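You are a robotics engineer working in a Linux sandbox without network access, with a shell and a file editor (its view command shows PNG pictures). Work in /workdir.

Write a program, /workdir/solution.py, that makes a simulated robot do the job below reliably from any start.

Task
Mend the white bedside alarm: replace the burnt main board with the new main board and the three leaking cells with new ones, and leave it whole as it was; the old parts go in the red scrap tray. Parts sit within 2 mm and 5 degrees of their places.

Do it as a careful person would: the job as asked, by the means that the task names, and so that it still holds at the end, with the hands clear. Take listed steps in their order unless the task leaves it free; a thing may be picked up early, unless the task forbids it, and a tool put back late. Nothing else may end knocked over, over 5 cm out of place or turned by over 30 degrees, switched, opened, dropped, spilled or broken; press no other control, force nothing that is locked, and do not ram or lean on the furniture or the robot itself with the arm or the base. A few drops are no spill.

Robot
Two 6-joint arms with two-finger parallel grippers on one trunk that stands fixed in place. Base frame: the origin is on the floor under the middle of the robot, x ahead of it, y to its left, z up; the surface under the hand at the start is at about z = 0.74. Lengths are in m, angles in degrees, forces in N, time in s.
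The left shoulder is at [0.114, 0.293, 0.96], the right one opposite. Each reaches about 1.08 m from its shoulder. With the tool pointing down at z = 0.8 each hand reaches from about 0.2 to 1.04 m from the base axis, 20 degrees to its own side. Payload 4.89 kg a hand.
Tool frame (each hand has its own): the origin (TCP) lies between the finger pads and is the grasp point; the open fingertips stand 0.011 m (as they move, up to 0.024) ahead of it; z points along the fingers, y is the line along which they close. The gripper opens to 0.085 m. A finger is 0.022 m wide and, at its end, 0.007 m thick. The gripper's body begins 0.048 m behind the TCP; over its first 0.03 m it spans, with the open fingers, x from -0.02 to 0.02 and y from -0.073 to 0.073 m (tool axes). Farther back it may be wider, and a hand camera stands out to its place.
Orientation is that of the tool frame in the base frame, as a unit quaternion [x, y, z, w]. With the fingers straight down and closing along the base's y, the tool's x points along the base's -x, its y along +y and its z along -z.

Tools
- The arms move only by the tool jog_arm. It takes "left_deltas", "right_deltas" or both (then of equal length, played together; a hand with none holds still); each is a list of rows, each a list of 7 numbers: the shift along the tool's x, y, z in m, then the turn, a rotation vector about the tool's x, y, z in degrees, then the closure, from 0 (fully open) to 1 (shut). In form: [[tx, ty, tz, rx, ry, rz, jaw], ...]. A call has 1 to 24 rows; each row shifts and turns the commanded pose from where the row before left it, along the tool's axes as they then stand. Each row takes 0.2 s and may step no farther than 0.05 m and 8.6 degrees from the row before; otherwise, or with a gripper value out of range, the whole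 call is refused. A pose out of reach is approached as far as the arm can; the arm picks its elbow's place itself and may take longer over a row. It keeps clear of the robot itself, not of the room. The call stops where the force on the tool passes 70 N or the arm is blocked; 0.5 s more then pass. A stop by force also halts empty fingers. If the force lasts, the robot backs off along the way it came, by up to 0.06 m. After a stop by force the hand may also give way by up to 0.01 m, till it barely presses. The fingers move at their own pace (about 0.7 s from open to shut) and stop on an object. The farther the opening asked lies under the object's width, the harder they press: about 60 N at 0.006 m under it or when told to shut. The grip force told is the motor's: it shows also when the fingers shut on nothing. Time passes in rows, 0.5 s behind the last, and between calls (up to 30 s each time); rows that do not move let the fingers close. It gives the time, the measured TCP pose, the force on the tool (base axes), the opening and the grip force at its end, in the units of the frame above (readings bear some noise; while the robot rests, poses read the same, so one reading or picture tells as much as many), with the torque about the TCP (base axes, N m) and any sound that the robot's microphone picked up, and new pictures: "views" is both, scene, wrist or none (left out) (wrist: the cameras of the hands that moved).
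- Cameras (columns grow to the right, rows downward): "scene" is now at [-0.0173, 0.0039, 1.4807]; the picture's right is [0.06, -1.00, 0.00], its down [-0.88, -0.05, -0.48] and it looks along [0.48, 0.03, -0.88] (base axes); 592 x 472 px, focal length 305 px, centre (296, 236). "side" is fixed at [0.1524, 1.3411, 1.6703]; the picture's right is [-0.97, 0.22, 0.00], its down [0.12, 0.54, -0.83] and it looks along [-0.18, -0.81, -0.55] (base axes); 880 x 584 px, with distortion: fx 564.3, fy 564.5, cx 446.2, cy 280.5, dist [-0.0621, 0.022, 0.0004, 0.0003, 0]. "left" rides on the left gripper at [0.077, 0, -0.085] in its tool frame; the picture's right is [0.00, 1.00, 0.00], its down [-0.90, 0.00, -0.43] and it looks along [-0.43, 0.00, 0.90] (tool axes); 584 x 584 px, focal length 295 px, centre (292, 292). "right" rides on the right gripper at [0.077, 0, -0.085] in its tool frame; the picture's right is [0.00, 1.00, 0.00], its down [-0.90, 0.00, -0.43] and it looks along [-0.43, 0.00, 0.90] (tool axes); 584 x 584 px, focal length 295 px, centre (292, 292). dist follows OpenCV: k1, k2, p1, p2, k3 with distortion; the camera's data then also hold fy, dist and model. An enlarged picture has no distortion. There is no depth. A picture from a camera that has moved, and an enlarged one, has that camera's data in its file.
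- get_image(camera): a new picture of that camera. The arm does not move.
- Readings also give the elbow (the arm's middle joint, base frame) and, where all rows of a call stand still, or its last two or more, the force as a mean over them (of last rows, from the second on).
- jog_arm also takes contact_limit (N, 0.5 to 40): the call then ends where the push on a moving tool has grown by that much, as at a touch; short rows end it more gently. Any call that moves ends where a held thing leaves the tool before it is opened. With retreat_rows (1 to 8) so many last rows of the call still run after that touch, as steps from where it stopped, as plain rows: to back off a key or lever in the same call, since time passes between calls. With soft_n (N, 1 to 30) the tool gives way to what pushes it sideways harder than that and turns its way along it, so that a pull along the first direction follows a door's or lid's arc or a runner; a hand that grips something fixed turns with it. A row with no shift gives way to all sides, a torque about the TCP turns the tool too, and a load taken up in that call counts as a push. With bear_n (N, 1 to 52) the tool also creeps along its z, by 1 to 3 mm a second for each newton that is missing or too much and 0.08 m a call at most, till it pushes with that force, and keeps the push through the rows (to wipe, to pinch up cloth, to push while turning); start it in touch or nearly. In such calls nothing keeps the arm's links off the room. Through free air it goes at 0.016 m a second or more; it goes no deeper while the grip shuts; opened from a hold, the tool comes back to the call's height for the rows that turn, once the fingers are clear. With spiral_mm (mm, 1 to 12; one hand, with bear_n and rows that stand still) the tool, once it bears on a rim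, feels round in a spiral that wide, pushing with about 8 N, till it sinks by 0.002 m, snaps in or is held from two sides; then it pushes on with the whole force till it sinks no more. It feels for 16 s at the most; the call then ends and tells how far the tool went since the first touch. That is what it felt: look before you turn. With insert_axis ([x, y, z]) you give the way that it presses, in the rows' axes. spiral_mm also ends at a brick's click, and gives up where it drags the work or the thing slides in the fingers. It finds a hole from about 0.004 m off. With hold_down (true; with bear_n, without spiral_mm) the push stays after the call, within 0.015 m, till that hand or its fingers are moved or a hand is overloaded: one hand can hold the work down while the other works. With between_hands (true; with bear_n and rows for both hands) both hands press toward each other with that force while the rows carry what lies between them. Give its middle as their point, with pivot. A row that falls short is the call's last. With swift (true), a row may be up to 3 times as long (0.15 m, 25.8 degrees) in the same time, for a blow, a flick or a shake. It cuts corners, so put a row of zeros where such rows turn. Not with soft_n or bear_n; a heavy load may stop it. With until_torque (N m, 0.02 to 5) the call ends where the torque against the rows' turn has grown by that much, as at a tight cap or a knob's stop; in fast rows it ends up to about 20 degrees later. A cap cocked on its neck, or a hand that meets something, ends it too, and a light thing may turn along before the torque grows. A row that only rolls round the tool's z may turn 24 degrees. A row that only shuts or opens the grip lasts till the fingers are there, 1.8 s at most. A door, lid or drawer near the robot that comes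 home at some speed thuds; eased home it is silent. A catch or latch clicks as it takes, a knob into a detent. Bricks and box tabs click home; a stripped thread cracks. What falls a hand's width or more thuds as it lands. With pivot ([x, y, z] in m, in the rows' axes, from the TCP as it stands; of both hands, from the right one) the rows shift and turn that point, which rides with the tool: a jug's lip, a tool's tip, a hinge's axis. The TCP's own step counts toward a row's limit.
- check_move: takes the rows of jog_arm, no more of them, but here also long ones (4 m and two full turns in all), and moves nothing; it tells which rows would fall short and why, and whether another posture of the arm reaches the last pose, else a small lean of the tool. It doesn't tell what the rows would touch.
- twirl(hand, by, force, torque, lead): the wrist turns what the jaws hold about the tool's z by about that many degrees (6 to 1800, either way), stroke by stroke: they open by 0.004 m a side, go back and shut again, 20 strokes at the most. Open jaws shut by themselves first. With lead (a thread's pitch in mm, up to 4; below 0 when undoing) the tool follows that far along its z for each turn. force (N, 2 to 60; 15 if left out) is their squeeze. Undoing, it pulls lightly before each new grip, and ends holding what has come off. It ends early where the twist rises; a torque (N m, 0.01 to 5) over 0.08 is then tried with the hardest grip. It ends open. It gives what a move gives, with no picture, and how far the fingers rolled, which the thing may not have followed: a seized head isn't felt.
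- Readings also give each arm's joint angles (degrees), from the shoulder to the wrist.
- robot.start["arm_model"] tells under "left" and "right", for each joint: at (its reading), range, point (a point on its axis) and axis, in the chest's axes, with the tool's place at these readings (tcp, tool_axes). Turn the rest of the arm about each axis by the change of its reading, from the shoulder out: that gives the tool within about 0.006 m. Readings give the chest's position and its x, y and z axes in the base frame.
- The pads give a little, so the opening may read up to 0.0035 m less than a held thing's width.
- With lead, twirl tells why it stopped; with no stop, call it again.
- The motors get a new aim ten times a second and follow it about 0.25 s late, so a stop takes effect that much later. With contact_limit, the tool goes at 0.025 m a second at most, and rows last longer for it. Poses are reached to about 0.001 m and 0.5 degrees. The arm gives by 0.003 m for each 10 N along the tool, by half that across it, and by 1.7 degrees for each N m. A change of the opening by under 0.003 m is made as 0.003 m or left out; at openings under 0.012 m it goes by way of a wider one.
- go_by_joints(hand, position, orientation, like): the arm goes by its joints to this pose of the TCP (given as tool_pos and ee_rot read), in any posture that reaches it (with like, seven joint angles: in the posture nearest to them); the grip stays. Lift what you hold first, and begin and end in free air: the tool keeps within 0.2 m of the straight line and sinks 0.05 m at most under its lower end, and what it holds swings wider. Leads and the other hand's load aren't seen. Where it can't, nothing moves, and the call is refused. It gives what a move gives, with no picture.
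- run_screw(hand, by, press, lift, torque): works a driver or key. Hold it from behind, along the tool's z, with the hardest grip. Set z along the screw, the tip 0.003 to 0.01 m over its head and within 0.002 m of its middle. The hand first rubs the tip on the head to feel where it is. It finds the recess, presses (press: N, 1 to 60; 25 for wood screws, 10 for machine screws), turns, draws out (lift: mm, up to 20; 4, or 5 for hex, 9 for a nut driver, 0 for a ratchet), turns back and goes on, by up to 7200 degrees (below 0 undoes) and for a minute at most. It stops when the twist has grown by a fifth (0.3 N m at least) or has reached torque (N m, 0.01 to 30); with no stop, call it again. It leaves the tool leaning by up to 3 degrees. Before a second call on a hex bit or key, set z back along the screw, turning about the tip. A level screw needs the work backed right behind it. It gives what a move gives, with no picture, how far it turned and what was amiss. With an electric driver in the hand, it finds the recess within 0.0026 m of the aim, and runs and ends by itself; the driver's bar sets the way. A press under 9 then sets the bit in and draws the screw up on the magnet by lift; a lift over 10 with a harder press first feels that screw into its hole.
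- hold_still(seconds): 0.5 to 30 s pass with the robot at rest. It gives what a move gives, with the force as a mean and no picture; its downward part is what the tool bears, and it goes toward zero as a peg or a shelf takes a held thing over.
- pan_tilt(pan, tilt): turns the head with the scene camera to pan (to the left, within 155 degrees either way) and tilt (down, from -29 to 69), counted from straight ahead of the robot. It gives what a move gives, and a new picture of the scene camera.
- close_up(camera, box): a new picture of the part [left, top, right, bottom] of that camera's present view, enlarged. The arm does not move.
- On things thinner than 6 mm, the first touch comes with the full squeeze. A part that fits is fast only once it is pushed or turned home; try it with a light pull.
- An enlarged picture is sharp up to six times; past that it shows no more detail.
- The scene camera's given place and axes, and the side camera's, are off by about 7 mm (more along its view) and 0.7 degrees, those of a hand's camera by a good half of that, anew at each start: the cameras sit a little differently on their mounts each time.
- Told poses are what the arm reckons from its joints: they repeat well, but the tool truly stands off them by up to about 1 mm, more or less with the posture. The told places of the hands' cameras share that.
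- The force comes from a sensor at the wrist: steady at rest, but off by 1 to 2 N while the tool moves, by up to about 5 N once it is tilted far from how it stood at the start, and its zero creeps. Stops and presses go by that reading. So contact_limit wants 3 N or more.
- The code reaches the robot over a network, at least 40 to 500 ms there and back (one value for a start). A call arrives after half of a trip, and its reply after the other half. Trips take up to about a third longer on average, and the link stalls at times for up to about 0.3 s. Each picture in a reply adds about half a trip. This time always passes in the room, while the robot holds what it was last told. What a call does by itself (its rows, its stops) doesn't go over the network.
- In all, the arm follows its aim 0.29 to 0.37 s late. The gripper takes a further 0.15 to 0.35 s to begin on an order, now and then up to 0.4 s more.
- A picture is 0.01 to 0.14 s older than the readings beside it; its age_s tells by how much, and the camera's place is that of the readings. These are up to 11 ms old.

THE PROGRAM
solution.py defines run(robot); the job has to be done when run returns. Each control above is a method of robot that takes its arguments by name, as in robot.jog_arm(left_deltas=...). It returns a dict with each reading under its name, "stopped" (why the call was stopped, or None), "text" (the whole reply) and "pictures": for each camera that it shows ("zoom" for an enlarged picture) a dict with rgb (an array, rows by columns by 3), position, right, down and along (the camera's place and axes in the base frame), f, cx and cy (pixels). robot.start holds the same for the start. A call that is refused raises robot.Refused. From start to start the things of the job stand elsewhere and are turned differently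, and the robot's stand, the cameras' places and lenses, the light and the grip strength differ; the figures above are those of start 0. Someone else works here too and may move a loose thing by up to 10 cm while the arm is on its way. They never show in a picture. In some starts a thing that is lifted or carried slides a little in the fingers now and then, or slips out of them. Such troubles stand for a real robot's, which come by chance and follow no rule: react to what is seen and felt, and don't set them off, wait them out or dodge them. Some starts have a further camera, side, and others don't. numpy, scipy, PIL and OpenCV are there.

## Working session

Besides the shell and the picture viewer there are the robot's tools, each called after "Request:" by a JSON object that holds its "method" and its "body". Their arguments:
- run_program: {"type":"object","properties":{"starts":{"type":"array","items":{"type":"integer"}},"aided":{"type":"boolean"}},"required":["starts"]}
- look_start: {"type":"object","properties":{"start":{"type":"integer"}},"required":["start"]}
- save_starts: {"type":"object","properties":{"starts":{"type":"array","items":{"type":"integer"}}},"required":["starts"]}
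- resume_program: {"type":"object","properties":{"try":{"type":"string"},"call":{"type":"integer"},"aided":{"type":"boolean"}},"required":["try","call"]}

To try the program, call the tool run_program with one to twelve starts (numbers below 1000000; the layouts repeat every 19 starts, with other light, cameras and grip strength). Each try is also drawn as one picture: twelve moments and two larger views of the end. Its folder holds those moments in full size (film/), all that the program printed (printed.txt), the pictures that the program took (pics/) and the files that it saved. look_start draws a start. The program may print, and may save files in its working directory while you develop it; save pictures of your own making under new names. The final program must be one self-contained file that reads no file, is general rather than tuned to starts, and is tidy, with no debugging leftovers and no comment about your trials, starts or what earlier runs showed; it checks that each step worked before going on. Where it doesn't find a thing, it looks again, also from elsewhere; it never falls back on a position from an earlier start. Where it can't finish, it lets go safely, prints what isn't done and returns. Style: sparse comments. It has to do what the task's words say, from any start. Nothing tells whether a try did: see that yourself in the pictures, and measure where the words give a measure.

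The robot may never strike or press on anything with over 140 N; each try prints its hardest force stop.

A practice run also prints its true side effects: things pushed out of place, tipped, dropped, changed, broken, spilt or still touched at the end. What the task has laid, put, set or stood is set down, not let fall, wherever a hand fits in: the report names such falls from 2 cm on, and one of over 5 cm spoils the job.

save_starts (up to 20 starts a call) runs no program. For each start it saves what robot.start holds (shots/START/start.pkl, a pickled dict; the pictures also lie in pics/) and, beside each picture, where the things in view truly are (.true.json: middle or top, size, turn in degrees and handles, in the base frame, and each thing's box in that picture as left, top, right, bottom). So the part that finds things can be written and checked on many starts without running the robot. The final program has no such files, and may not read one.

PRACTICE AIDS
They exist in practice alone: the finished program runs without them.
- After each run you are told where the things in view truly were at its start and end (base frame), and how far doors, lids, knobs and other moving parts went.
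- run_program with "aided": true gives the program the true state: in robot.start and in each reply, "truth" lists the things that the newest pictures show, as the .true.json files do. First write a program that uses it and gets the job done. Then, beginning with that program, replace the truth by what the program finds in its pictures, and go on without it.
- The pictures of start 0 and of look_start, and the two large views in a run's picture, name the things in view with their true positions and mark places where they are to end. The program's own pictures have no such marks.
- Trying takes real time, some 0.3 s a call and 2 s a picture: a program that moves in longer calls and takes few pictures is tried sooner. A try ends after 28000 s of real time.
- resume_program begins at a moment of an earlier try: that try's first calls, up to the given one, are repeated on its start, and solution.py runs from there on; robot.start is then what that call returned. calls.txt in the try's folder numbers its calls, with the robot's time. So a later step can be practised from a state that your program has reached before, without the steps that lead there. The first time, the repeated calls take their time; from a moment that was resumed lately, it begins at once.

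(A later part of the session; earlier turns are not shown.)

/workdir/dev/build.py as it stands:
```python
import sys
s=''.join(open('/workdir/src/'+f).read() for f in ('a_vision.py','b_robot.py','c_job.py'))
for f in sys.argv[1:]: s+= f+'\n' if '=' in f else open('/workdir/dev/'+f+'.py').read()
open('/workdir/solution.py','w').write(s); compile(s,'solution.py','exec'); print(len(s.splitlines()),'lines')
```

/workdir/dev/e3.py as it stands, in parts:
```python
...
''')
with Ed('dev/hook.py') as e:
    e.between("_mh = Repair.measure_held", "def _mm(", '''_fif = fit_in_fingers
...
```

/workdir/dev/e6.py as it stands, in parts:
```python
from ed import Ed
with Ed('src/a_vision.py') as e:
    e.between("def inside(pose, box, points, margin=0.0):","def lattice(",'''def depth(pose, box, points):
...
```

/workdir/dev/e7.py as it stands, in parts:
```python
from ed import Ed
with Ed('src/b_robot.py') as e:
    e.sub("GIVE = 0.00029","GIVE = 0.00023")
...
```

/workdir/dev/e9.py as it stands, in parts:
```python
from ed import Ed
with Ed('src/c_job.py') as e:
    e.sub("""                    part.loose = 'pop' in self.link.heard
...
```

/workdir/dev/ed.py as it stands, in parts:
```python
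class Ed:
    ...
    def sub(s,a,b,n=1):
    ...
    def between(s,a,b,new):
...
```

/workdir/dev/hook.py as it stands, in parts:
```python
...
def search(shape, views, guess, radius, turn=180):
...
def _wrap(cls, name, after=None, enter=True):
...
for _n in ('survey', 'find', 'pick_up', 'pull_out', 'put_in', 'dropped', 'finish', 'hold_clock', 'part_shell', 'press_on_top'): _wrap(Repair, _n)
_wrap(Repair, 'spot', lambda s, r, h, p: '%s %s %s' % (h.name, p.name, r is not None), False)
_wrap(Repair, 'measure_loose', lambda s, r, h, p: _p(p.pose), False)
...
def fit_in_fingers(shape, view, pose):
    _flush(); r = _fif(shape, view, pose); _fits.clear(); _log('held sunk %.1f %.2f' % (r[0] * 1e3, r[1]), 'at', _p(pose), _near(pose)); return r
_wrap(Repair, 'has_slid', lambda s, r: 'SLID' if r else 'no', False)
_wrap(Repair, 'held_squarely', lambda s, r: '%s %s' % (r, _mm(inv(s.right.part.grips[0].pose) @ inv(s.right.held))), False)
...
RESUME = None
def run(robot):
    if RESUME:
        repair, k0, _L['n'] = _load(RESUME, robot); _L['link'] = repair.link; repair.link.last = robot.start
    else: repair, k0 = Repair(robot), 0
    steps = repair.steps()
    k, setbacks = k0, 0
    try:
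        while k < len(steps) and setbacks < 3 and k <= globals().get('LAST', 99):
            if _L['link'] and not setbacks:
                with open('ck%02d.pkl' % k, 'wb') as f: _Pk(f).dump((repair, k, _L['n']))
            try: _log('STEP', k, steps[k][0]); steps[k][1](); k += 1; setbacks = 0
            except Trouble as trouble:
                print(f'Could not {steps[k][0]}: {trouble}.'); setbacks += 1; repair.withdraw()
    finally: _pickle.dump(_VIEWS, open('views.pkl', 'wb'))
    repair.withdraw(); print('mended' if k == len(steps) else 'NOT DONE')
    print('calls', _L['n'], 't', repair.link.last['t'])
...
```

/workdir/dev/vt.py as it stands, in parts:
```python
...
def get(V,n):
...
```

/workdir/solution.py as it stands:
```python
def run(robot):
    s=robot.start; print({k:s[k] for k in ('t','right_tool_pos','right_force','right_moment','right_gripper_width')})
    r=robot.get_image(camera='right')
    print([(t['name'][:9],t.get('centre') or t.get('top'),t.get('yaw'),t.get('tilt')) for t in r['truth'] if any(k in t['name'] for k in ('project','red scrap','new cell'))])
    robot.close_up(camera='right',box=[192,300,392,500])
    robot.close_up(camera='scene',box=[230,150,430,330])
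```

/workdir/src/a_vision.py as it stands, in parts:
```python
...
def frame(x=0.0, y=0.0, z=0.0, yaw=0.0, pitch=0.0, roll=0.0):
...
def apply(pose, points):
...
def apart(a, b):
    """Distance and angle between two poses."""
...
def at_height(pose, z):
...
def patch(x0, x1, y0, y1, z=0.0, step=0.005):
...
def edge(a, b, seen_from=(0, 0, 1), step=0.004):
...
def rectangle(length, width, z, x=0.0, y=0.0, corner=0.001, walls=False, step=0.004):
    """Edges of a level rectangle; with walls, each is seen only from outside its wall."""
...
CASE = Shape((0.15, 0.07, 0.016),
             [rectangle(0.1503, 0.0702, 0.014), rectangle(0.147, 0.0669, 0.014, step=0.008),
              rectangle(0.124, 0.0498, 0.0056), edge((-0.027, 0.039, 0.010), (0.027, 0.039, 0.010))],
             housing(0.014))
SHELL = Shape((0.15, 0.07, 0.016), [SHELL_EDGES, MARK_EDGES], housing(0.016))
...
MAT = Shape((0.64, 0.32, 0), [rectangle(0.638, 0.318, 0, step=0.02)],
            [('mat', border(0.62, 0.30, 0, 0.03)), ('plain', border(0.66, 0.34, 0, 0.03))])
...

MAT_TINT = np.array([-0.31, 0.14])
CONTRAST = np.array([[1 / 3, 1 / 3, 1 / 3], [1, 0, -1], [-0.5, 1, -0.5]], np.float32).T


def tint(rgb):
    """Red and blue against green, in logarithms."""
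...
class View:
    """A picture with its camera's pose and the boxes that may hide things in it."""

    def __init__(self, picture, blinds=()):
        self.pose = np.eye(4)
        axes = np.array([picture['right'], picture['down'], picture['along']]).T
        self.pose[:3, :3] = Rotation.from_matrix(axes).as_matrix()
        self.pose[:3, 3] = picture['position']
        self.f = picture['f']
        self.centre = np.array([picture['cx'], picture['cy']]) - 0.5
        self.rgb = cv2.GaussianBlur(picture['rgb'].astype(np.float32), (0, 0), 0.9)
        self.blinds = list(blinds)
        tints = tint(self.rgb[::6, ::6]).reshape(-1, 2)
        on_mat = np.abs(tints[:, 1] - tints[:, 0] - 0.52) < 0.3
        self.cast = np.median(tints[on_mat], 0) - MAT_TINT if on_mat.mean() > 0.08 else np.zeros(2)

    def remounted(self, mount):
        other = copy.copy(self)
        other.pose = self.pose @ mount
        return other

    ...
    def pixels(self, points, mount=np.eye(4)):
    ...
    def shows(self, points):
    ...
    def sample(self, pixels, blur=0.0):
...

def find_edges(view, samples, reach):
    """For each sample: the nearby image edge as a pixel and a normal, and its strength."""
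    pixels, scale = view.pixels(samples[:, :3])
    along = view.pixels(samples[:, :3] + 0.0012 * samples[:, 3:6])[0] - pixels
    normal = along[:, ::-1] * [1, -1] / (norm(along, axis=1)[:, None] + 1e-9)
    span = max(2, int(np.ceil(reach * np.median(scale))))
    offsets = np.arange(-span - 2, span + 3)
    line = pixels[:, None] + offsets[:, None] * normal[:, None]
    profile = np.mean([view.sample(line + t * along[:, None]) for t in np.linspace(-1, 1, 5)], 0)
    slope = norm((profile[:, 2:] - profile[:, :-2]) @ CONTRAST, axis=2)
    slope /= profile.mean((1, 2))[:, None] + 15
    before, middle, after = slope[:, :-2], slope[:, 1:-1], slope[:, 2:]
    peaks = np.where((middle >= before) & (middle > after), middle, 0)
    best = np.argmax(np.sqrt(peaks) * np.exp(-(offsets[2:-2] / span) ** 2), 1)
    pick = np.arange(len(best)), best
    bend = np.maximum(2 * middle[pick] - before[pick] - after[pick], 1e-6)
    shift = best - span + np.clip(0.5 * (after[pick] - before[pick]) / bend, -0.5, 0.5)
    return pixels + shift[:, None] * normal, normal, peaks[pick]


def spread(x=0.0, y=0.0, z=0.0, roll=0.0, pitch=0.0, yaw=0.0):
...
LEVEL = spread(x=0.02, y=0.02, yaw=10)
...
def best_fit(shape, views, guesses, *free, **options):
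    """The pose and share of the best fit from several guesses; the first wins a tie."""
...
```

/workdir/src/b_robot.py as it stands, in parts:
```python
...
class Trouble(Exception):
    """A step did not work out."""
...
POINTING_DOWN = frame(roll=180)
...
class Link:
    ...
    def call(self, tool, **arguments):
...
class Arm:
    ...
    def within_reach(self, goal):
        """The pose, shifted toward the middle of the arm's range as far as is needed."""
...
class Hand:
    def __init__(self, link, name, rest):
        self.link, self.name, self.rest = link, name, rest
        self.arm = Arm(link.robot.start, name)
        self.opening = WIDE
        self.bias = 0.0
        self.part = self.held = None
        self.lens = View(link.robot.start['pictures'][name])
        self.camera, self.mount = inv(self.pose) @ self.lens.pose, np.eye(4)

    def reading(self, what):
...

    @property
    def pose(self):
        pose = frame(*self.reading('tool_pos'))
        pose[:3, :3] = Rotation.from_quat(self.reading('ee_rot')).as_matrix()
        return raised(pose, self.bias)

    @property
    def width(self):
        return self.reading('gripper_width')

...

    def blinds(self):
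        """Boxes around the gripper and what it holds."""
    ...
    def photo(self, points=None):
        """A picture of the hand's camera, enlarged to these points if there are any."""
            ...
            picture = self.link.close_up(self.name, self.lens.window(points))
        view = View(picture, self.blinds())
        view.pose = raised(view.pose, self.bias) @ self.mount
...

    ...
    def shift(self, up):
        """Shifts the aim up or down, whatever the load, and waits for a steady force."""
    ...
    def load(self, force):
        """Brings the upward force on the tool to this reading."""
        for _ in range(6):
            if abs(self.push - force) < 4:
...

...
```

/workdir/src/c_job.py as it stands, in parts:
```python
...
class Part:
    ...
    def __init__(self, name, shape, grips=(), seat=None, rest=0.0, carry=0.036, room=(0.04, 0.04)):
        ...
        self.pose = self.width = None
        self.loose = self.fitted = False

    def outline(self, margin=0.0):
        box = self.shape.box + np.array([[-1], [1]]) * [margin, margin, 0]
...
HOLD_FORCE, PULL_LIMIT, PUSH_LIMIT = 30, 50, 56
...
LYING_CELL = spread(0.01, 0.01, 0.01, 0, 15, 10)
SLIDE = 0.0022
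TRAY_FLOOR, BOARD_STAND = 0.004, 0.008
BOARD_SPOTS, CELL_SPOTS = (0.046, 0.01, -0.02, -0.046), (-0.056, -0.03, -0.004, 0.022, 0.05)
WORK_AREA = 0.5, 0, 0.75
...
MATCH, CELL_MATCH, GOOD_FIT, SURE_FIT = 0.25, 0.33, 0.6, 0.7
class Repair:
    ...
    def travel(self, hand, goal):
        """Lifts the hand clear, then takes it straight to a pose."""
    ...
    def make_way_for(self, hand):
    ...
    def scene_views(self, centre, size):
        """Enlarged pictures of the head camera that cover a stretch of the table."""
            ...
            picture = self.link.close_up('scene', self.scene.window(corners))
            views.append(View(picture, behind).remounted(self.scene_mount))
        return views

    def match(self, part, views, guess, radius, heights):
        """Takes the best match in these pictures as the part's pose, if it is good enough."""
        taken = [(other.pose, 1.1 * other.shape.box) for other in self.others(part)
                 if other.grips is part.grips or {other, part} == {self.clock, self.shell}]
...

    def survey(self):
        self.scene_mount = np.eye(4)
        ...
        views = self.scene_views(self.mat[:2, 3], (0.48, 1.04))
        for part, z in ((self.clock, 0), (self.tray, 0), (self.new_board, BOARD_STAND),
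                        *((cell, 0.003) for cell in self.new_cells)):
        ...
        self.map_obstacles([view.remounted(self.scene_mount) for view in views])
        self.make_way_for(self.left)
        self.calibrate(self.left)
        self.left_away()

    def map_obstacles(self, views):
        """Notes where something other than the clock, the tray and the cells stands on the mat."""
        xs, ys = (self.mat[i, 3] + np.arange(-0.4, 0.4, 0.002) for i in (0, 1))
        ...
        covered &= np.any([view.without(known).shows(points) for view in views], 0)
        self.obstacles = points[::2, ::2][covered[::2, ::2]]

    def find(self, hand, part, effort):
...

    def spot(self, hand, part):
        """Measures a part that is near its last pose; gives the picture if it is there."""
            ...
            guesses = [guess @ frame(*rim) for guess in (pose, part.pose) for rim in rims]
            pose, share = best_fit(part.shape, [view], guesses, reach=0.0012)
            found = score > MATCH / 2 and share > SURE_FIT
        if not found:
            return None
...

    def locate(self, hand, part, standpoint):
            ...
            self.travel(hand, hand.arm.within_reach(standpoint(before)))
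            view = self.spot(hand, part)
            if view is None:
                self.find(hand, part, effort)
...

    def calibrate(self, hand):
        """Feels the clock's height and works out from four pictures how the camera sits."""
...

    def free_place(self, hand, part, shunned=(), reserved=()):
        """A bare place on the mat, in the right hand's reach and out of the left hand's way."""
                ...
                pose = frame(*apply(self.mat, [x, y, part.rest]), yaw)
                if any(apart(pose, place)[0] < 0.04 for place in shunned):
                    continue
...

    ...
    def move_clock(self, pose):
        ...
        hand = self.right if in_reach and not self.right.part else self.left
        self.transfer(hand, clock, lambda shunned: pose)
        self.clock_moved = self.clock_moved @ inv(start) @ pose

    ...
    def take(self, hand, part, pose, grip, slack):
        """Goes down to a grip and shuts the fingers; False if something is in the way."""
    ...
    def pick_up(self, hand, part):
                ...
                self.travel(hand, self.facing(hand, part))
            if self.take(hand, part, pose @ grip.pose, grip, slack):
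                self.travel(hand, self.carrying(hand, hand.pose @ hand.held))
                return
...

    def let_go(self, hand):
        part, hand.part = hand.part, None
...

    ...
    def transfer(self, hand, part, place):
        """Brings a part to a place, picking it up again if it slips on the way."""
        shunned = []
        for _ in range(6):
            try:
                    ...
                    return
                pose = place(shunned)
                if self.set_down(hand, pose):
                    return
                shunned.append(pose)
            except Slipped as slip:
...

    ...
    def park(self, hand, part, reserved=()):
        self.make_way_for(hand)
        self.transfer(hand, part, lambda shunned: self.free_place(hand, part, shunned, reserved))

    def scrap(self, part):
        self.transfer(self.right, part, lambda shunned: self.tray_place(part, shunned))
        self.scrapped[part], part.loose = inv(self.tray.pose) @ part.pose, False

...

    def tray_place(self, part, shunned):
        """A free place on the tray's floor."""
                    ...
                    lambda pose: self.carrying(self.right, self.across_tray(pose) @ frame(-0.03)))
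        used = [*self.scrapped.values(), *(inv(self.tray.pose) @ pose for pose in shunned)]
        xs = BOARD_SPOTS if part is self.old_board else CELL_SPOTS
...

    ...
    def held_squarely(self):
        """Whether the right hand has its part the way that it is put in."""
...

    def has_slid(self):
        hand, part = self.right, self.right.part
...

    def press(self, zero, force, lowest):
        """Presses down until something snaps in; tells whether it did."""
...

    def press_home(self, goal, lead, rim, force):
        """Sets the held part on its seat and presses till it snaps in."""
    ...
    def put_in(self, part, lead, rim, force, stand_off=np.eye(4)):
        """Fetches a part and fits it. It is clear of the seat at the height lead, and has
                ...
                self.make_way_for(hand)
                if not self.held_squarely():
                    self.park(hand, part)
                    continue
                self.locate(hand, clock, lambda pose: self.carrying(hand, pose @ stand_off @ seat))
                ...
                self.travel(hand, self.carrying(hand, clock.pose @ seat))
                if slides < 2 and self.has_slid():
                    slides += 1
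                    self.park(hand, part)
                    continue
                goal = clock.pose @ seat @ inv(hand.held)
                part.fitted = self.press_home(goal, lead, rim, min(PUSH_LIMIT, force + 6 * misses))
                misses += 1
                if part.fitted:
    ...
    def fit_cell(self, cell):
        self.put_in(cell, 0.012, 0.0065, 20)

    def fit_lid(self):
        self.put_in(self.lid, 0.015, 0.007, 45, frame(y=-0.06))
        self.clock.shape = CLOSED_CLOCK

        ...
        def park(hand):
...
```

```bash
cd /workdir && cp -r src dev/src_v9
python3 - <<'E'
import sys; sys.path.insert(0,'dev')
from ed import Ed
with Ed('src/a_vision.py') as e:
    e.sub("""             [rectangle(0.1503, 0.0702, 0.014), rectangle(0.147, 0.0669, 0.014, step=0.008),
              rectangle(0.124, 0.0498, 0.0056), edge((-0.027, 0.039, 0.010), (0.027, 0.039, 0.010))],
""","""             [rectangle(0.1503, 0.0702, 0.0145), rectangle(0.147, 0.0669, 0.0145, step=0.008),
              rectangle(0.124, 0.0498, 0.0061), edge((-0.027, 0.039, 0.0105), (0.027, 0.039, 0.0105))],
""")
    e.sub('''    """A picture with its camera's pose and the boxes that may hide things in it."""

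    def __init__(self, picture, blinds=()):''','''    """A picture with its camera's pose and colour cast, and the boxes that may hide things in it."""

    def __init__(self, picture, blinds=(), cast=(0.0, 0.0)):''')
    e.between("        self.blinds = list(blinds)\n","    def remounted","        self.blinds, self.cast = list(blinds), cast\n\n")
    e.sub('''def find_edges(view, samples, reach):''','''def colour_cast(views, mat):
    """How far the mat's tint in these pictures is off its true one."""
    points = apply(mat, patch(-0.3, 0.3, -0.14, 0.14, step=0.01))
    rgb = [view.sample(view.pixels(points)[0][None])[0][view.shows(points)] for view in views]
    return np.median(tint(np.vstack(rgb)), 0) - MAT_TINT


def find_edges(view, samples, reach):''')
    e.sub("MAT_TINT = np.array([-0.31, 0.14])\n","MAT_TINT = np.array([-0.31, 0.14])\nLIKELY_CASTS = np.outer([0, 1, -1], [0.09, -0.06])\n")
with Ed('src/b_robot.py') as e:
    e.sub("        self.bias = 0.0\n","        self.bias, self.cast = 0.0, np.zeros(2)\n")
    e.sub("view = View(picture, self.blinds())","view = View(picture, self.blinds(), self.cast)")
    e.sub('''    @property
    def push(self):
        return self.reading('force')[2]
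''','''    @property
    def force(self):
        return np.array(self.reading('force'))

    @property
    def push(self):
        return self.force[2]
''')
with Ed('src/c_job.py') as e:
    e.sub('''        self.loose = self.fitted = False
''','''        self.loose = self.fitted = False
        self.shunned = []
''')
    e.sub('''            views.append(View(picture, behind).remounted(self.scene_mount))
        return views
''','''            views.append(View(picture, behind).remounted(self.scene_mount))
        cast = colour_cast(views, self.mat)
        for view in views:
            view.cast = cast
        return views
''')
    e.between("    def survey(self):","        for part, z in ((self.clock, 0)",'''    def find_mat(self):
        guess = frame(0.5, 0.1, self.floor, -90)
        for pan, tilt in ((0, 58), (20, 50), (-20, 50)):
            picture = self.link.call('pan_tilt', pan=pan, tilt=tilt)['pictures']['scene']
            self.scene, self.scene_mount = View(picture), np.eye(4)
            self.mat, score = max((search(MAT, [View(picture, cast=cast)], guess, 0.3, 60)
                                   for cast in LIKELY_CASTS), key=lambda found: found[1])
            if score > 0.15:
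                return
        raise Trouble('the work mat is not to be seen')

    def balance_colours(self, hand):
        above = frame(*self.mat[:2, 3], self.floor + 0.25, 180) @ POINTING_DOWN
        self.travel(hand, hand.arm.within_reach(above))
        hand.cast = colour_cast([hand.photo()], self.mat)

    def survey(self):
        for hand in (self.right, self.left):
            self.travel(hand, hand.rest)
        self.find_mat()
        views = self.scene_views(self.mat[:2, 3], (0.48, 1.04))
        self.balance_colours(self.right)
''')
    e.sub('''        self.make_way_for(self.left)
        self.calibrate(self.left)''','''        self.make_way_for(self.left)
        self.balance_colours(self.left)
        self.calibrate(self.left)''')
    e.sub('''"""Notes where something other than the clock, the tray and the cells stands on the mat."""''',
          '''"""Notes what stands on the mat besides the clock and the tray; cells may hide their holders."""''')
    e.sub('''        self.obstacles = points[::2, ::2][covered[::2, ::2]]
''','''        holders = [apply(cell.pose, patch(-0.018, 0.018, -0.009, 0.009)) for cell in self.new_cells]
        self.obstacles = np.vstack([points[::2, ::2][covered[::2, ::2]], *holders])
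''')
    e.sub("    def spot(self, hand, part):","    def spot(self, hand, part, least_share):")
    e.sub('''            pose, share = best_fit(part.shape, [view], guesses, reach=0.0012)
            found = score > MATCH / 2 and share > SURE_FIT
''','''            pose, share = best_fit(part.shape, [view], guesses, LEVEL + spread(z=0.0005), reach=0.0012)
            pose, found = at_height(pose, self.floor), score > MATCH / 2 and share > least_share
''')
    e.sub("view = self.spot(hand, part)\n","view = self.spot(hand, part, SURE_FIT if effort < 3 else GOOD_FIT)\n")
    e.sub("def free_place(self, hand, part, shunned=(), reserved=()):","def free_place(self, hand, part, reserved=()):")
    e.sub("< 0.04 for place in shunned):","< 0.04 for place in part.shunned):")
    e.sub("self.transfer(hand, clock, lambda shunned: pose)","self.transfer(hand, clock, lambda: pose)")
    e.sub('''            if self.take(hand, part, pose @ grip.pose, grip, slack):
                self.travel(hand, self.carrying''','''            zero = hand.force
            if self.take(hand, part, pose @ grip.pose, grip, slack) and self.comes_free(hand, zero):
                self.travel(hand, self.carrying''')
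    e.sub('''    def let_go(self, hand):''','''    def comes_free(self, hand, zero):
        """Lifts a little, and lets go again if something fixed is pinched along with the part."""
        hand.shift(0.004)
        if norm(hand.force - zero) < 6:
            return True
        hand.shift(-0.004)
        hand.part.loose = True
        self.let_go(hand)
        return False

    def let_go(self, hand):''')
    e.sub('''        shunned = []
        for _ in range(6):''','''        for _ in range(6):''')
    e.sub("pose = place(shunned)","pose = place()")
    e.sub("                shunned.append(pose)","                part.shunned.append(pose)")
    e.sub("lambda shunned: self.free_place(hand, part, shunned, reserved))","partial(self.free_place, hand, part, reserved))")
    e.sub("lambda shunned: self.tray_place(part, shunned))","partial(self.tray_place, part))")
    e.sub("def tray_place(self, part, shunned):","def tray_place(self, part):")
    e.sub("@ pose for pose in shunned)]","@ pose for pose in part.shunned)]")
    e.between("    def has_slid(self):","    def press(self",'''    def sunk_in_fingers(self):
        """How far the held part has slid down; without limit if it is not seen where it should be."""
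        hand, part = self.right, self.right.part
        part.pose = hand.pose @ hand.held
        view = hand.photo(part.outline(0.008))
        view.blinds.pop()
        sunk, share = fit_in_fingers(part.shape, view, part.pose)
        return sunk if share > 0.4 and hand.width > part.width - 0.0015 else np.inf

''')
    e.sub('''                if not self.held_squarely():
                    self.park(hand, part)''','''                if not self.held_squarely():
                    part.shunned.append(part.pose)
                    self.park(hand, part)''')
    e.sub('''                if slides < 2 and self.has_slid():
''','''                sunk = self.sunk_in_fingers()
                if sunk > SLIDE and slides < 2:
''')
    e.sub('''                goal = clock.pose @ seat @ inv(hand.held)
                part.fitted = self.press_home(goal, lead, rim, min(PUSH_LIMIT, force + 6 * misses))
''','''                goal = clock.pose @ frame(*AIMS[misses % len(AIMS)]) @ seat @ inv(hand.held)
                early, push = np.clip(sunk, 0, 0.003), min(PUSH_LIMIT, force + 6 * misses)
                part.fitted = self.press_home(goal, lead + early, rim + early, push)
''')
    e.sub("SLIDE = 0.0022\n","SLIDE = 0.0022\nAIMS = 0.001 * np.array([(0, 0), (0, 0), (0, 0), (1, 0), (-1, 0), (0, 1), (0, -1)])\n")
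    e.sub("self.put_in(cell, 0.012, 0.0065, 20)","self.put_in(cell, 0.012, 0.0072, 20)")
    e.sub("self.put_in(self.lid, 0.015, 0.007, 45","self.put_in(self.lid, 0.015, 0.006, 45")
with Ed('dev/hook.py') as e:
    e.sub("_wrap(Repair, 'has_slid', lambda s, r: 'SLID' if r else 'no', False)","_wrap(Repair, 'sunk_in_fingers', lambda s, r: 'SLID' if r > SLIDE else 'no', False)\n_wrap(Repair, 'comes_free', lambda s, r, h, z: '%s %.1f' % (r, norm(h.force - z)), False)\n_wrap(Repair, 'balance_colours', lambda s, r, h: '%s %s' % (h.name, h.cast.round(2)), False)")
    e.sub("lambda s, r, h, p: '%s %s %s' % (h.name, p.name, r is not None)","lambda s, r, h, p, *a: '%s %s %s' % (h.name, p.name, r is not None)")
    e.sub("repair.link.last = robot.start\n","repair.link.last = robot.start\n    if RESUME:\n        for p in repair.parts: p.__dict__.setdefault('shunned', [])\n        for h in (repair.left, repair.right): h.__dict__.setdefault('cast', np.array(globals().get('CAST', (0, 0))))\n")
E
cd dev; cat > t.py <<'E'
from vt import *
seen=set()
for d in sorted(glob.glob('/workdir/runs/0*')):
    k=int(d.split('start')[-1]); fs=sorted(f for f in glob.glob(d+'/pics/*_scene.png') if '000_' not in f)
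    if not fs or k in seen or len(glob.glob(d+'/pics/*_zoom.png'))<8: continue
    seen.add(k); f=fs[0]; j=json.load(open(f[:-4]+'.json')); j['rgb']=cv2.imread(f)[...,::-1].copy()
    R=[search(MAT,[View(j,cast=c)],frame(0.5,0.1,0.751,-90),0.3,60) for c in LIKELY_CASTS]
    b=max(R,key=lambda r:r[1]); print(k,[round(float(r[1]),2) for r in R],'spread %.3f'%max(apart(b[0],r[0])[0] for r in R),end=' | ')
E
python3 t.py
```

```text
0 [0.22, 0.29, 0.04] spread 0.368 | 1 [0.43, 0.37, 0.33] spread 0.010 | 12 [0.55, 0.64, 0.29] spread 0.005 | 14 [0.67, 0.67, 0.52] spread 0.000 | 2 [0.28, 0.63, 0.02] spread 0.220 | 3 [0.29, 0.56, 0.04] spread 0.277 | 7 [0.61, 0.66, 0.31] spread 0.005 | 4 [0.67, 0.71, 0.32] spread 0.000 | 15 [0.29, 0.41, 0.03] spread 0.206 | 17 [0.2, 0.29, 0.06] spread 0.022 | 8 [0.65, 0.72, 0.43] spread 0.005 | 10 [0.35, 0.52, 0.2] spread 0.007 | 11 [0.31, 0.47, 0.13] spread 0.010 | 5 [0.3, 0.39, 0.12] spread 0.022 | 6 [0.75, 0.77, 0.56] spread 0.000 | 9 [0.61, 0.68, 0.32] spread 0.011 | 13 [0.38, 0.61, 0.23] spread 0.011 | 16 [0.38, 0.5, 0.21] spread 0.011 | 18 [0.3, 0.41, 0.09] spread 0.014 | 19 [0.37, 0.54, 0.13] spread 0.007 | 21 [0.43, 0.61, 0.22] spread 0.007 | 23 [0.48, 0.59, 0.35] spread 0.010 | 27 [0.4, 0.69, 0.1] spread 0.011 | 35 [0.39, 0.62, 0.21] spread 0.011 | 38 [0.63, 0.64, 0.39] spread 0.000 | 39 [0.41, 0.58, 0.26] spread 0.007 | 40 [0.74, 0.7, 0.73] spread 0.005 | 41 [0.44, 0.64, 0.27] spread 0.011 | 42 [0.71, 0.71, 0.49] spread 0.000 | 43 [0.39, 0.73, 0.04] spread 0.265 | 44 [0.66, 0.75, 0.28] spread 0.005 | 45 [0.58, 0.58, 0.36] spread 0.010 | 46 [0.54, 0.71, 0.33] spread 0.005 | 47 [0.34, 0.5, 0.19] spread 0.011 | 48 [0.33, 0.46, 0.21] spread 0.014 | 49 [0.49, 0.52, 0.28] spread 0.007 | 50 [0.55, 0.65, 0.21] spread 0.005 | 51 [0.26, 0.33, 0.1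] spread 0.005 | 52 [0.51, 0.59, 0.29] spread 0.005 | 53 [0.49, 0.73, 0.18] spread 0.007 | 54 [0.51, 0.59, 0.31] spread 0.005 | 55 [0.75, 0.75, 0.64] spread 0.000 | 56 [0.7, 0.71, 0.48] spread 0.000 | 100 [0.28, 0.35, 0.05] spread 0.018 | 101 [0.42, 0.65, 0.26] spread 0.011 | 102 [0.48, 0.64, 0.18] spread 0.007 | 103 [0.5, 0.74, 0.2] spread 0.011 | 104 [0.72, 0.73, 0.43] spread 0.005 | 105 [0.33, 0.46, 0.24] spread 0.011 | 106 [0.3, 0.4, 0.2] spread 0.022 | 107 [0.46, 0.62, 0.18] spread 0.007 | 108 [0.66, 0.71, 0.43] spread 0.000 | 109 [0.53, 0.59, 0.3] spread 0.005 | 110 [0.75, 0.78, 0.37] spread 0.005 | 111 [0.48, 0.66, 0.21] spread 0.007 | 112 [0.38, 0.56, 0.23] spread 0.011 | 113 [0.34, 0.62, 0.09] spread 0.014 | 114 [0.45, 0.62, 0.15] spread 0.005 | 115 [0.63, 0.71, 0.29] spread 0.000 | 116 [0.6, 0.78, 0.1] spread 0.007 | 117 [0.67, 0.79, 0.43] spread 0.005 | 118 [0.36, 0.59, 0.09] spread 0.011 | 121 [0.31, 0.58, 0.04] spread 0.265 | 
```

```bash
cd /workdir && sed -i 's/LIKELY_CASTS = np.outer(\[0, 1, -1\]/LIKELY_CASTS = np.outer([-1, 0, 1, 2]/' src/a_vision.py && python3 dev/build.py hook "RESUME='/workdir/runs/049_start117/ck10.pkl'" "CAST=(-0.035,0.065)"
```

```text
1752 lines
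```

Request:
{"method": "resume_program", "body": {"try": "049_start117", "call": 256, "aided": true}}

```text
start 117: the program ran to its end; ended at 837 s after 216 calls; force stops 0; side effects: none; picture: runs/051_start117/film.png
truly, at the start (base frame, m): clock front case middle [0.451, 0.073, 0.759], turned -128.0 degrees; new main board middle [0.426, -0.076, 0.764], turned -96.0 degrees; clock back shell middle [0.45, 0.075, 0.775], turned -128.0 degrees; new cell middle [0.41, -0.17, 0.756], turned 8.0 degrees; new cell middle [0.351, -0.183, 0.756], turned 17.0 degrees; new cell middle [0.431, -0.235, 0.756], turned -114.0 degrees; battery bay lid middle [0.441, 0.064, 0.785], turned -128.0 degrees; red scrap tray top [0.568, -0.157, 0.755], turned -96.0 degrees; scrap tray middle [0.568, -0.157, 0.764], turned -96.0 degrees; project board middle [0.515, 0.055, 0.75], turned -96.0 degrees; teal t-shirt middle [0.644, 0.587, 0.776], its own corners (two of the hem, then the upper outer ends) [[0.589, 0.542, 0.741], [0.626, 0.658, 0.741], [0.567, 0.587, 0.744], [0.668, 0.507, 0.741]], the middle of its top edge [0.603, 0.507, 0.762], 14% lying open; leaflet middle [0.852, 0.146, 0.873], turned -88.0 degrees; folded grey t-shirt middle [0.714, -0.491, 0.769], turned -89.0 degrees; folded grey t-shirt middle [0.731, -0.486, 0.749], turned -91.0 degrees; banana plug middle [0.504, -0.552, 0.746], turned 0.0 degrees
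truly, at the end (base frame, m): clock front case middle [0.46, 0.075, 0.759], turned -129.0 degrees; new main board middle [0.473, 0.093, 0.767], turned -129.0 degrees; clock back shell middle [0.459, 0.076, 0.775], turned -129.0 degrees; new cell middle [0.45, 0.065, 0.784], turned -129.0 degrees; new cell middle [0.435, 0.046, 0.784], turned -129.0 degrees; new cell middle [0.465, 0.084, 0.785], turned -129.0 degrees; battery bay lid middle [0.45, 0.065, 0.785], turned -129.0 degrees; burnt main board middle [0.562, -0.203, 0.76], turned 173.0 degrees; leaking cell middle [0.57, -0.151, 0.76], turned -98.0 degrees; leaking cell middle [0.572, -0.125, 0.76], turned -97.0 degrees; leaking cell middle [0.575, -0.101, 0.76], turned -97.0 degrees; red scrap tray top [0.568, -0.157, 0.755], turned -96.0 degrees; banana plug middle [0.424, 0.698, 0.746], turned 180.0 degrees; banana plug middle [0.386, 0.698, 0.746], turned -180.0 degrees; banana plug middle [0.466, 0.698, 0.746], turned 180.0 degrees; banana plug middle [0.344, 0.698, 0.746], turned 180.0 degrees
mended
calls 472 t 837.3
```

```bash
cd /workdir && grep -E "STEP|gap|squeeze|comes_free|squarely|free_place|press_home|EXC|sunk" runs/051_start117/log.txt | cut -c1-150 | head -70; python3 dev/build.py hook "RESUME='/workdir/runs/049_start110/ck09.pkl'" "CAST=(0.04,-0.03)"
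```

```text
 256  476.1  STEP 10 fit new cell 2
 263  488.6    = lower gap 7.9 side [ 0.8 -0.3] right (0.4119 -0.1715 0.7846 y-82.7 p-0.1) F[0.4, -0.4, 1.4] w0.0168
 272  504.3    = lower gap 0.0 side [-0.6  0. ] right (0.4179 -0.1702 0.7740 y6.9 p0.3) F[0.4, -0.9, 3.3] w0.0528
 274  507.1    = squeeze True right (0.4183 -0.1674 0.7748 y5.7 p0.4) F[-1.8, 10.2, 3.0] w0.0456
 280  516.5    = comes_free False 0.5
 288  533.3    = lower gap 0.0 side [-0.3  0.1] right (0.4026 -0.1695 0.7751 y5.4 p-0.1) F[0.5, -0.5, 0.5] w0.0528
 289  539.0    = squeeze True right (0.4027 -0.1685 0.7757 y5.2 p-0.3) F[-0.8, 3.8, 1.5] w0.0460
 294  546.7    = comes_free False 0.8
 302  559.8    = lower gap 8.1 side [-0.2 -0.4] right (0.4115 -0.1855 0.7846 y-83.7 p0.3) F[0.3, -0.4, 0.4] w0.0136
 312  574.7    = lower gap 7.3 side [0.2 0.9] right (0.4086 -0.1525 0.7840 y-84.2 p0.1) F[-0.9, -0.3, 0.7] w0.0140
 322  589.5    = lower gap 8.1 side [0.2 0.2] right (0.4130 -0.1950 0.7848 y-84.0 p-0.1) F[0.1, -0.3, 0.9] w0.0136
 332  604.2    = lower gap 6.5 side [ 0.2 -0.2] right (0.4076 -0.1435 0.7832 y-84.4 p-0.2) F[-0.2, -0.4, 0.2] w0.0136
 342  618.8    = lower gap 6.2 side [0.8 0.7] right (0.4112 -0.1727 0.7852 y-84.1 p19.9) F[0.0, 0.1, 0.9] w0.0168
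 352  633.0    = lower gap 5.6 side [0.5 1. ] right (0.4103 -0.1642 0.7846 y-84.3 p-19.9) F[0.0, 0.0, 0.4] w0.0168
 362  650.2    = lower gap 0.0 side [ 0.6 -0.7] right (0.4140 -0.1695 0.7764 y5.1 p20.0) F[0.9, 0.1, 0.4] w0.0516
 366  660.0    = squeeze True right (0.4132 -0.1680 0.7776 y4.9 p19.8) F[0.0, 1.9, 4.8] w0.0452
 367  661.3    = comes_free True 5.0
 368  663.0   = held_squarely False [-0.0 -3.1 -0.9 y-88.8]
 368  663.0    = free_place (0.4933 -0.0119 0.7562 y-129.3 p0.0)
 370  669.7    = lower gap 14.1 side [ 0.2 -0.4] right (0.4959 -0.0143 0.7797 y-40.7 p19.5) F[0.7, 0.3, 0.8] w0.0436
 379  686.0    = lower gap 0.0 side [0.1 0. ] right (0.4930 -0.0121 0.7771 y-129.3 p-0.0) F[0.4, 0.0, 0.2] w0.0172
 380  687.3    = squeeze True right (0.4930 -0.0122 0.7772 y-129.2 p0.5) F[0.7, -0.3, 0.5] w0.0100
 381  688.6    = comes_free True 0.2
 382  690.3   = held_squarely True [-0.0 0.0 -0.5 y-0.2]
 385  693.9    held sunk 0.2 1.00 at (0.4515 0.0666 0.7994 y140.6 p0.0) ~ new cell [0.451, 0.067, 0.799] -129.0 1
 385  693.9   = sunk_in_fingers no
 387  697.6    = lower gap 4.1 side [ 0.  -0.3] right (0.4511 0.0664 0.8090 y140.7 p0.5) F[0.7, -0.3, -0.8] w0.0100
 389  700.2   = press_home True off [ 0.3 -0.3  0.5]
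 392  704.4  STEP 11 fit new cell 3
 398  714.0    = lower gap 4.6 side [ 0.6 -0.3] right (0.4312 -0.2356 0.7813 y155.5 p0.3) F[1.0, 1.1, -1.0] w0.0168
 407  729.9    = lower gap 0.0 side [ 0.2 -0.3] right (0.4278 -0.2422 0.7754 y-114.2 p0.2) F[0.8, 0.1, 0.4] w0.0528
 409  732.8    = squeeze True right (0.4276 -0.2421 0.7757 y-114.2 p0.3) F[-1.3, 0.2, 6.0] w0.0444
 410  734.2    = comes_free True 0.7
 411  735.9   = held_squarely False [-0.1 -7.7 1.1 y-90.1]
 411  735.9    = free_place (0.4217 -0.1804 0.7562 y-129.4 p0.0)
 413  742.9    = lower gap 20.4 side [-0.1  0.3] right (0.4276 -0.1849 0.7839 y-39.2 p0.0) F[0.6, 0.2, 0.2] w0.0444
 414  744.6    = free_place (0.4933 -0.0119 0.7562 y-129.4 p0.0)
 416  751.4    = lower gap 12.0 side [-0.3 -0.1] right (0.4990 -0.0168 0.7755 y-39.3 p0.4) F[1.1, -0.1, 0.5] w0.0444
 425  767.1    = lower gap 0.0 side [-0.2  0.8] right (0.4920 -0.0120 0.7771 y-129.8 p0.1) F[0.9, 0.0, 0.4] w0.0172
 429  772.5    = squeeze True right (0.4920 -0.0131 0.7771 y-129.8 p-0.2) F[1.0, -0.5, 0.2] w0.0100
 430  773.8    = comes_free True 0.5
 431  775.6   = held_squarely True [0.4 -0.1 -0.5 y0.1]
 434  779.1    held sunk -0.8 0.85 at (0.4659 0.0860 0.7998 y140.7 p0.2) ~ new cell [0.466, 0.086, 0.8] -129.0 1
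 434  779.1   = sunk_in_fingers no
 437  784.1    = lower gap 4.4 side [-0.2 -0.2] right (0.4657 0.0850 0.8092 y140.6 p0.1) F[0.9, -0.3, -1.3] w0.0100
 440  788.2   = press_home True off [0.4 0.5 1. ]
 443  793.1  STEP 12 fit the lid
 449  804.6    = lower gap 0.0 side [-0.2  0.2] right (0.4318 0.2582 0.7748 y-129.1 p0.0) F[1.0, 0.1, 0.4] w0.0696
 451  807.3    = squeeze True right (0.4322 0.2582 0.7760 y-129.6 p-0.3) F[0.4, -0.5, 1.8] w0.0552
 452  808.6    = comes_free True 0.7
 453  810.3   = held_squarely True [-0.3 0.0 -0.6 y0.4]
 457  814.4    held sunk -0.0 0.92 at (0.4517 0.0648 0.7949 y-129.1 p-0.0) ~ battery bay lid [0.451, 0.065, 0.802] -129.0 0
 457  814.4   = sunk_in_fingers no
 459  817.8    = lower gap 1.6 side [ 0.1 -0.4] right (0.4509 0.0647 0.8034 y-129.6 p-0.3) F[0.9, -0.1, 1.1] w0.0552
 464  824.5   = press_home True off [ 0.2 -0.2  0.4]
 467  828.7  STEP 13 check the clock
 469  830.1  STEP 14 check the tray
1752 lines
```

Request:
{"method": "resume_program", "body": {"try": "049_start110", "call": 246, "aided": true}}

```text
start 110: the program ran to its end; ended at 677 s after 119 calls; force stops 0; side effects: none; picture: runs/052_start110/film.png
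truly, at the start (base frame, m): clock front case middle [0.656, 0.209, 0.759], turned -105.0 degrees; new main board middle [0.49, -0.017, 0.764], turned -90.0 degrees; clock back shell middle [0.654, 0.209, 0.775], turned -105.0 degrees; new cell middle [0.543, 0.009, 0.756], turned 35.0 degrees; new cell middle [0.433, 0.029, 0.756], turned -57.0 degrees; new cell middle [0.571, -0.245, 0.745], turned 138.0 degrees; battery bay lid middle [0.65, 0.196, 0.785], turned -105.0 degrees; red scrap tray top [0.64, -0.082, 0.755], turned -90.0 degrees; scrap tray middle [0.64, -0.082, 0.764], turned -90.0 degrees; teal t-shirt middle [0.743, 0.637, 0.776], its own corners (two of the hem, then the upper outer ends) [[0.688, 0.592, 0.741], [0.726, 0.708, 0.741], [0.667, 0.637, 0.744], [0.768, 0.557, 0.741]], the middle of its top edge [0.703, 0.557, 0.762], 14% lying open; project board middle [0.565, 0.123, 0.75], turned -90.0 degrees; banana plug middle [0.524, 0.748, 0.746], turned -180.0 degrees; banana plug middle [0.566, 0.748, 0.746], turned -180.0 degrees; banana plug middle [0.486, 0.748, 0.746], turned -180.0 degrees; banana plug middle [0.604, 0.748, 0.746], turned -180.0 degrees; banana plug middle [0.444, 0.748, 0.746], turned -180.0 degrees
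truly, at the end (base frame, m): clock front case middle [0.667, 0.216, 0.759], turned -104.0 degrees; new main board middle [0.671, 0.238, 0.767], turned -104.0 degrees; clock back shell middle [0.666, 0.216, 0.775], turned -104.0 degrees; new cell middle [0.657, 0.179, 0.784], turned -104.0 degrees; new cell middle [0.662, 0.203, 0.785], turned -104.0 degrees; new cell middle [0.668, 0.226, 0.784], turned -103.0 degrees; battery bay lid middle [0.662, 0.203, 0.785], turned -104.0 degrees; burnt main board middle [0.64, -0.126, 0.76], turned 179.0 degrees; leaking cell middle [0.642, -0.078, 0.76], turned -90.0 degrees; leaking cell middle [0.642, -0.048, 0.76], turned -90.0 degrees; leaking cell middle [0.641, -0.026, 0.76], turned -90.0 degrees; red scrap tray top [0.641, -0.082, 0.755], turned -90.0 degrees; banana plug middle [0.406, 0.748, 0.746], turned -180.0 degrees; jack plug middle [0.406, -0.502, 0.746], turned 0.0 degrees; banana plug middle [0.444, 0.748, 0.746], turned -180.0 degrees; jack plug middle [0.444, -0.502, 0.746], turned 0.0 degrees
mended
calls 365 t 677.2
```

```bash
cd /workdir && python3 dev/build.py hook
```

```text
1750 lines
```

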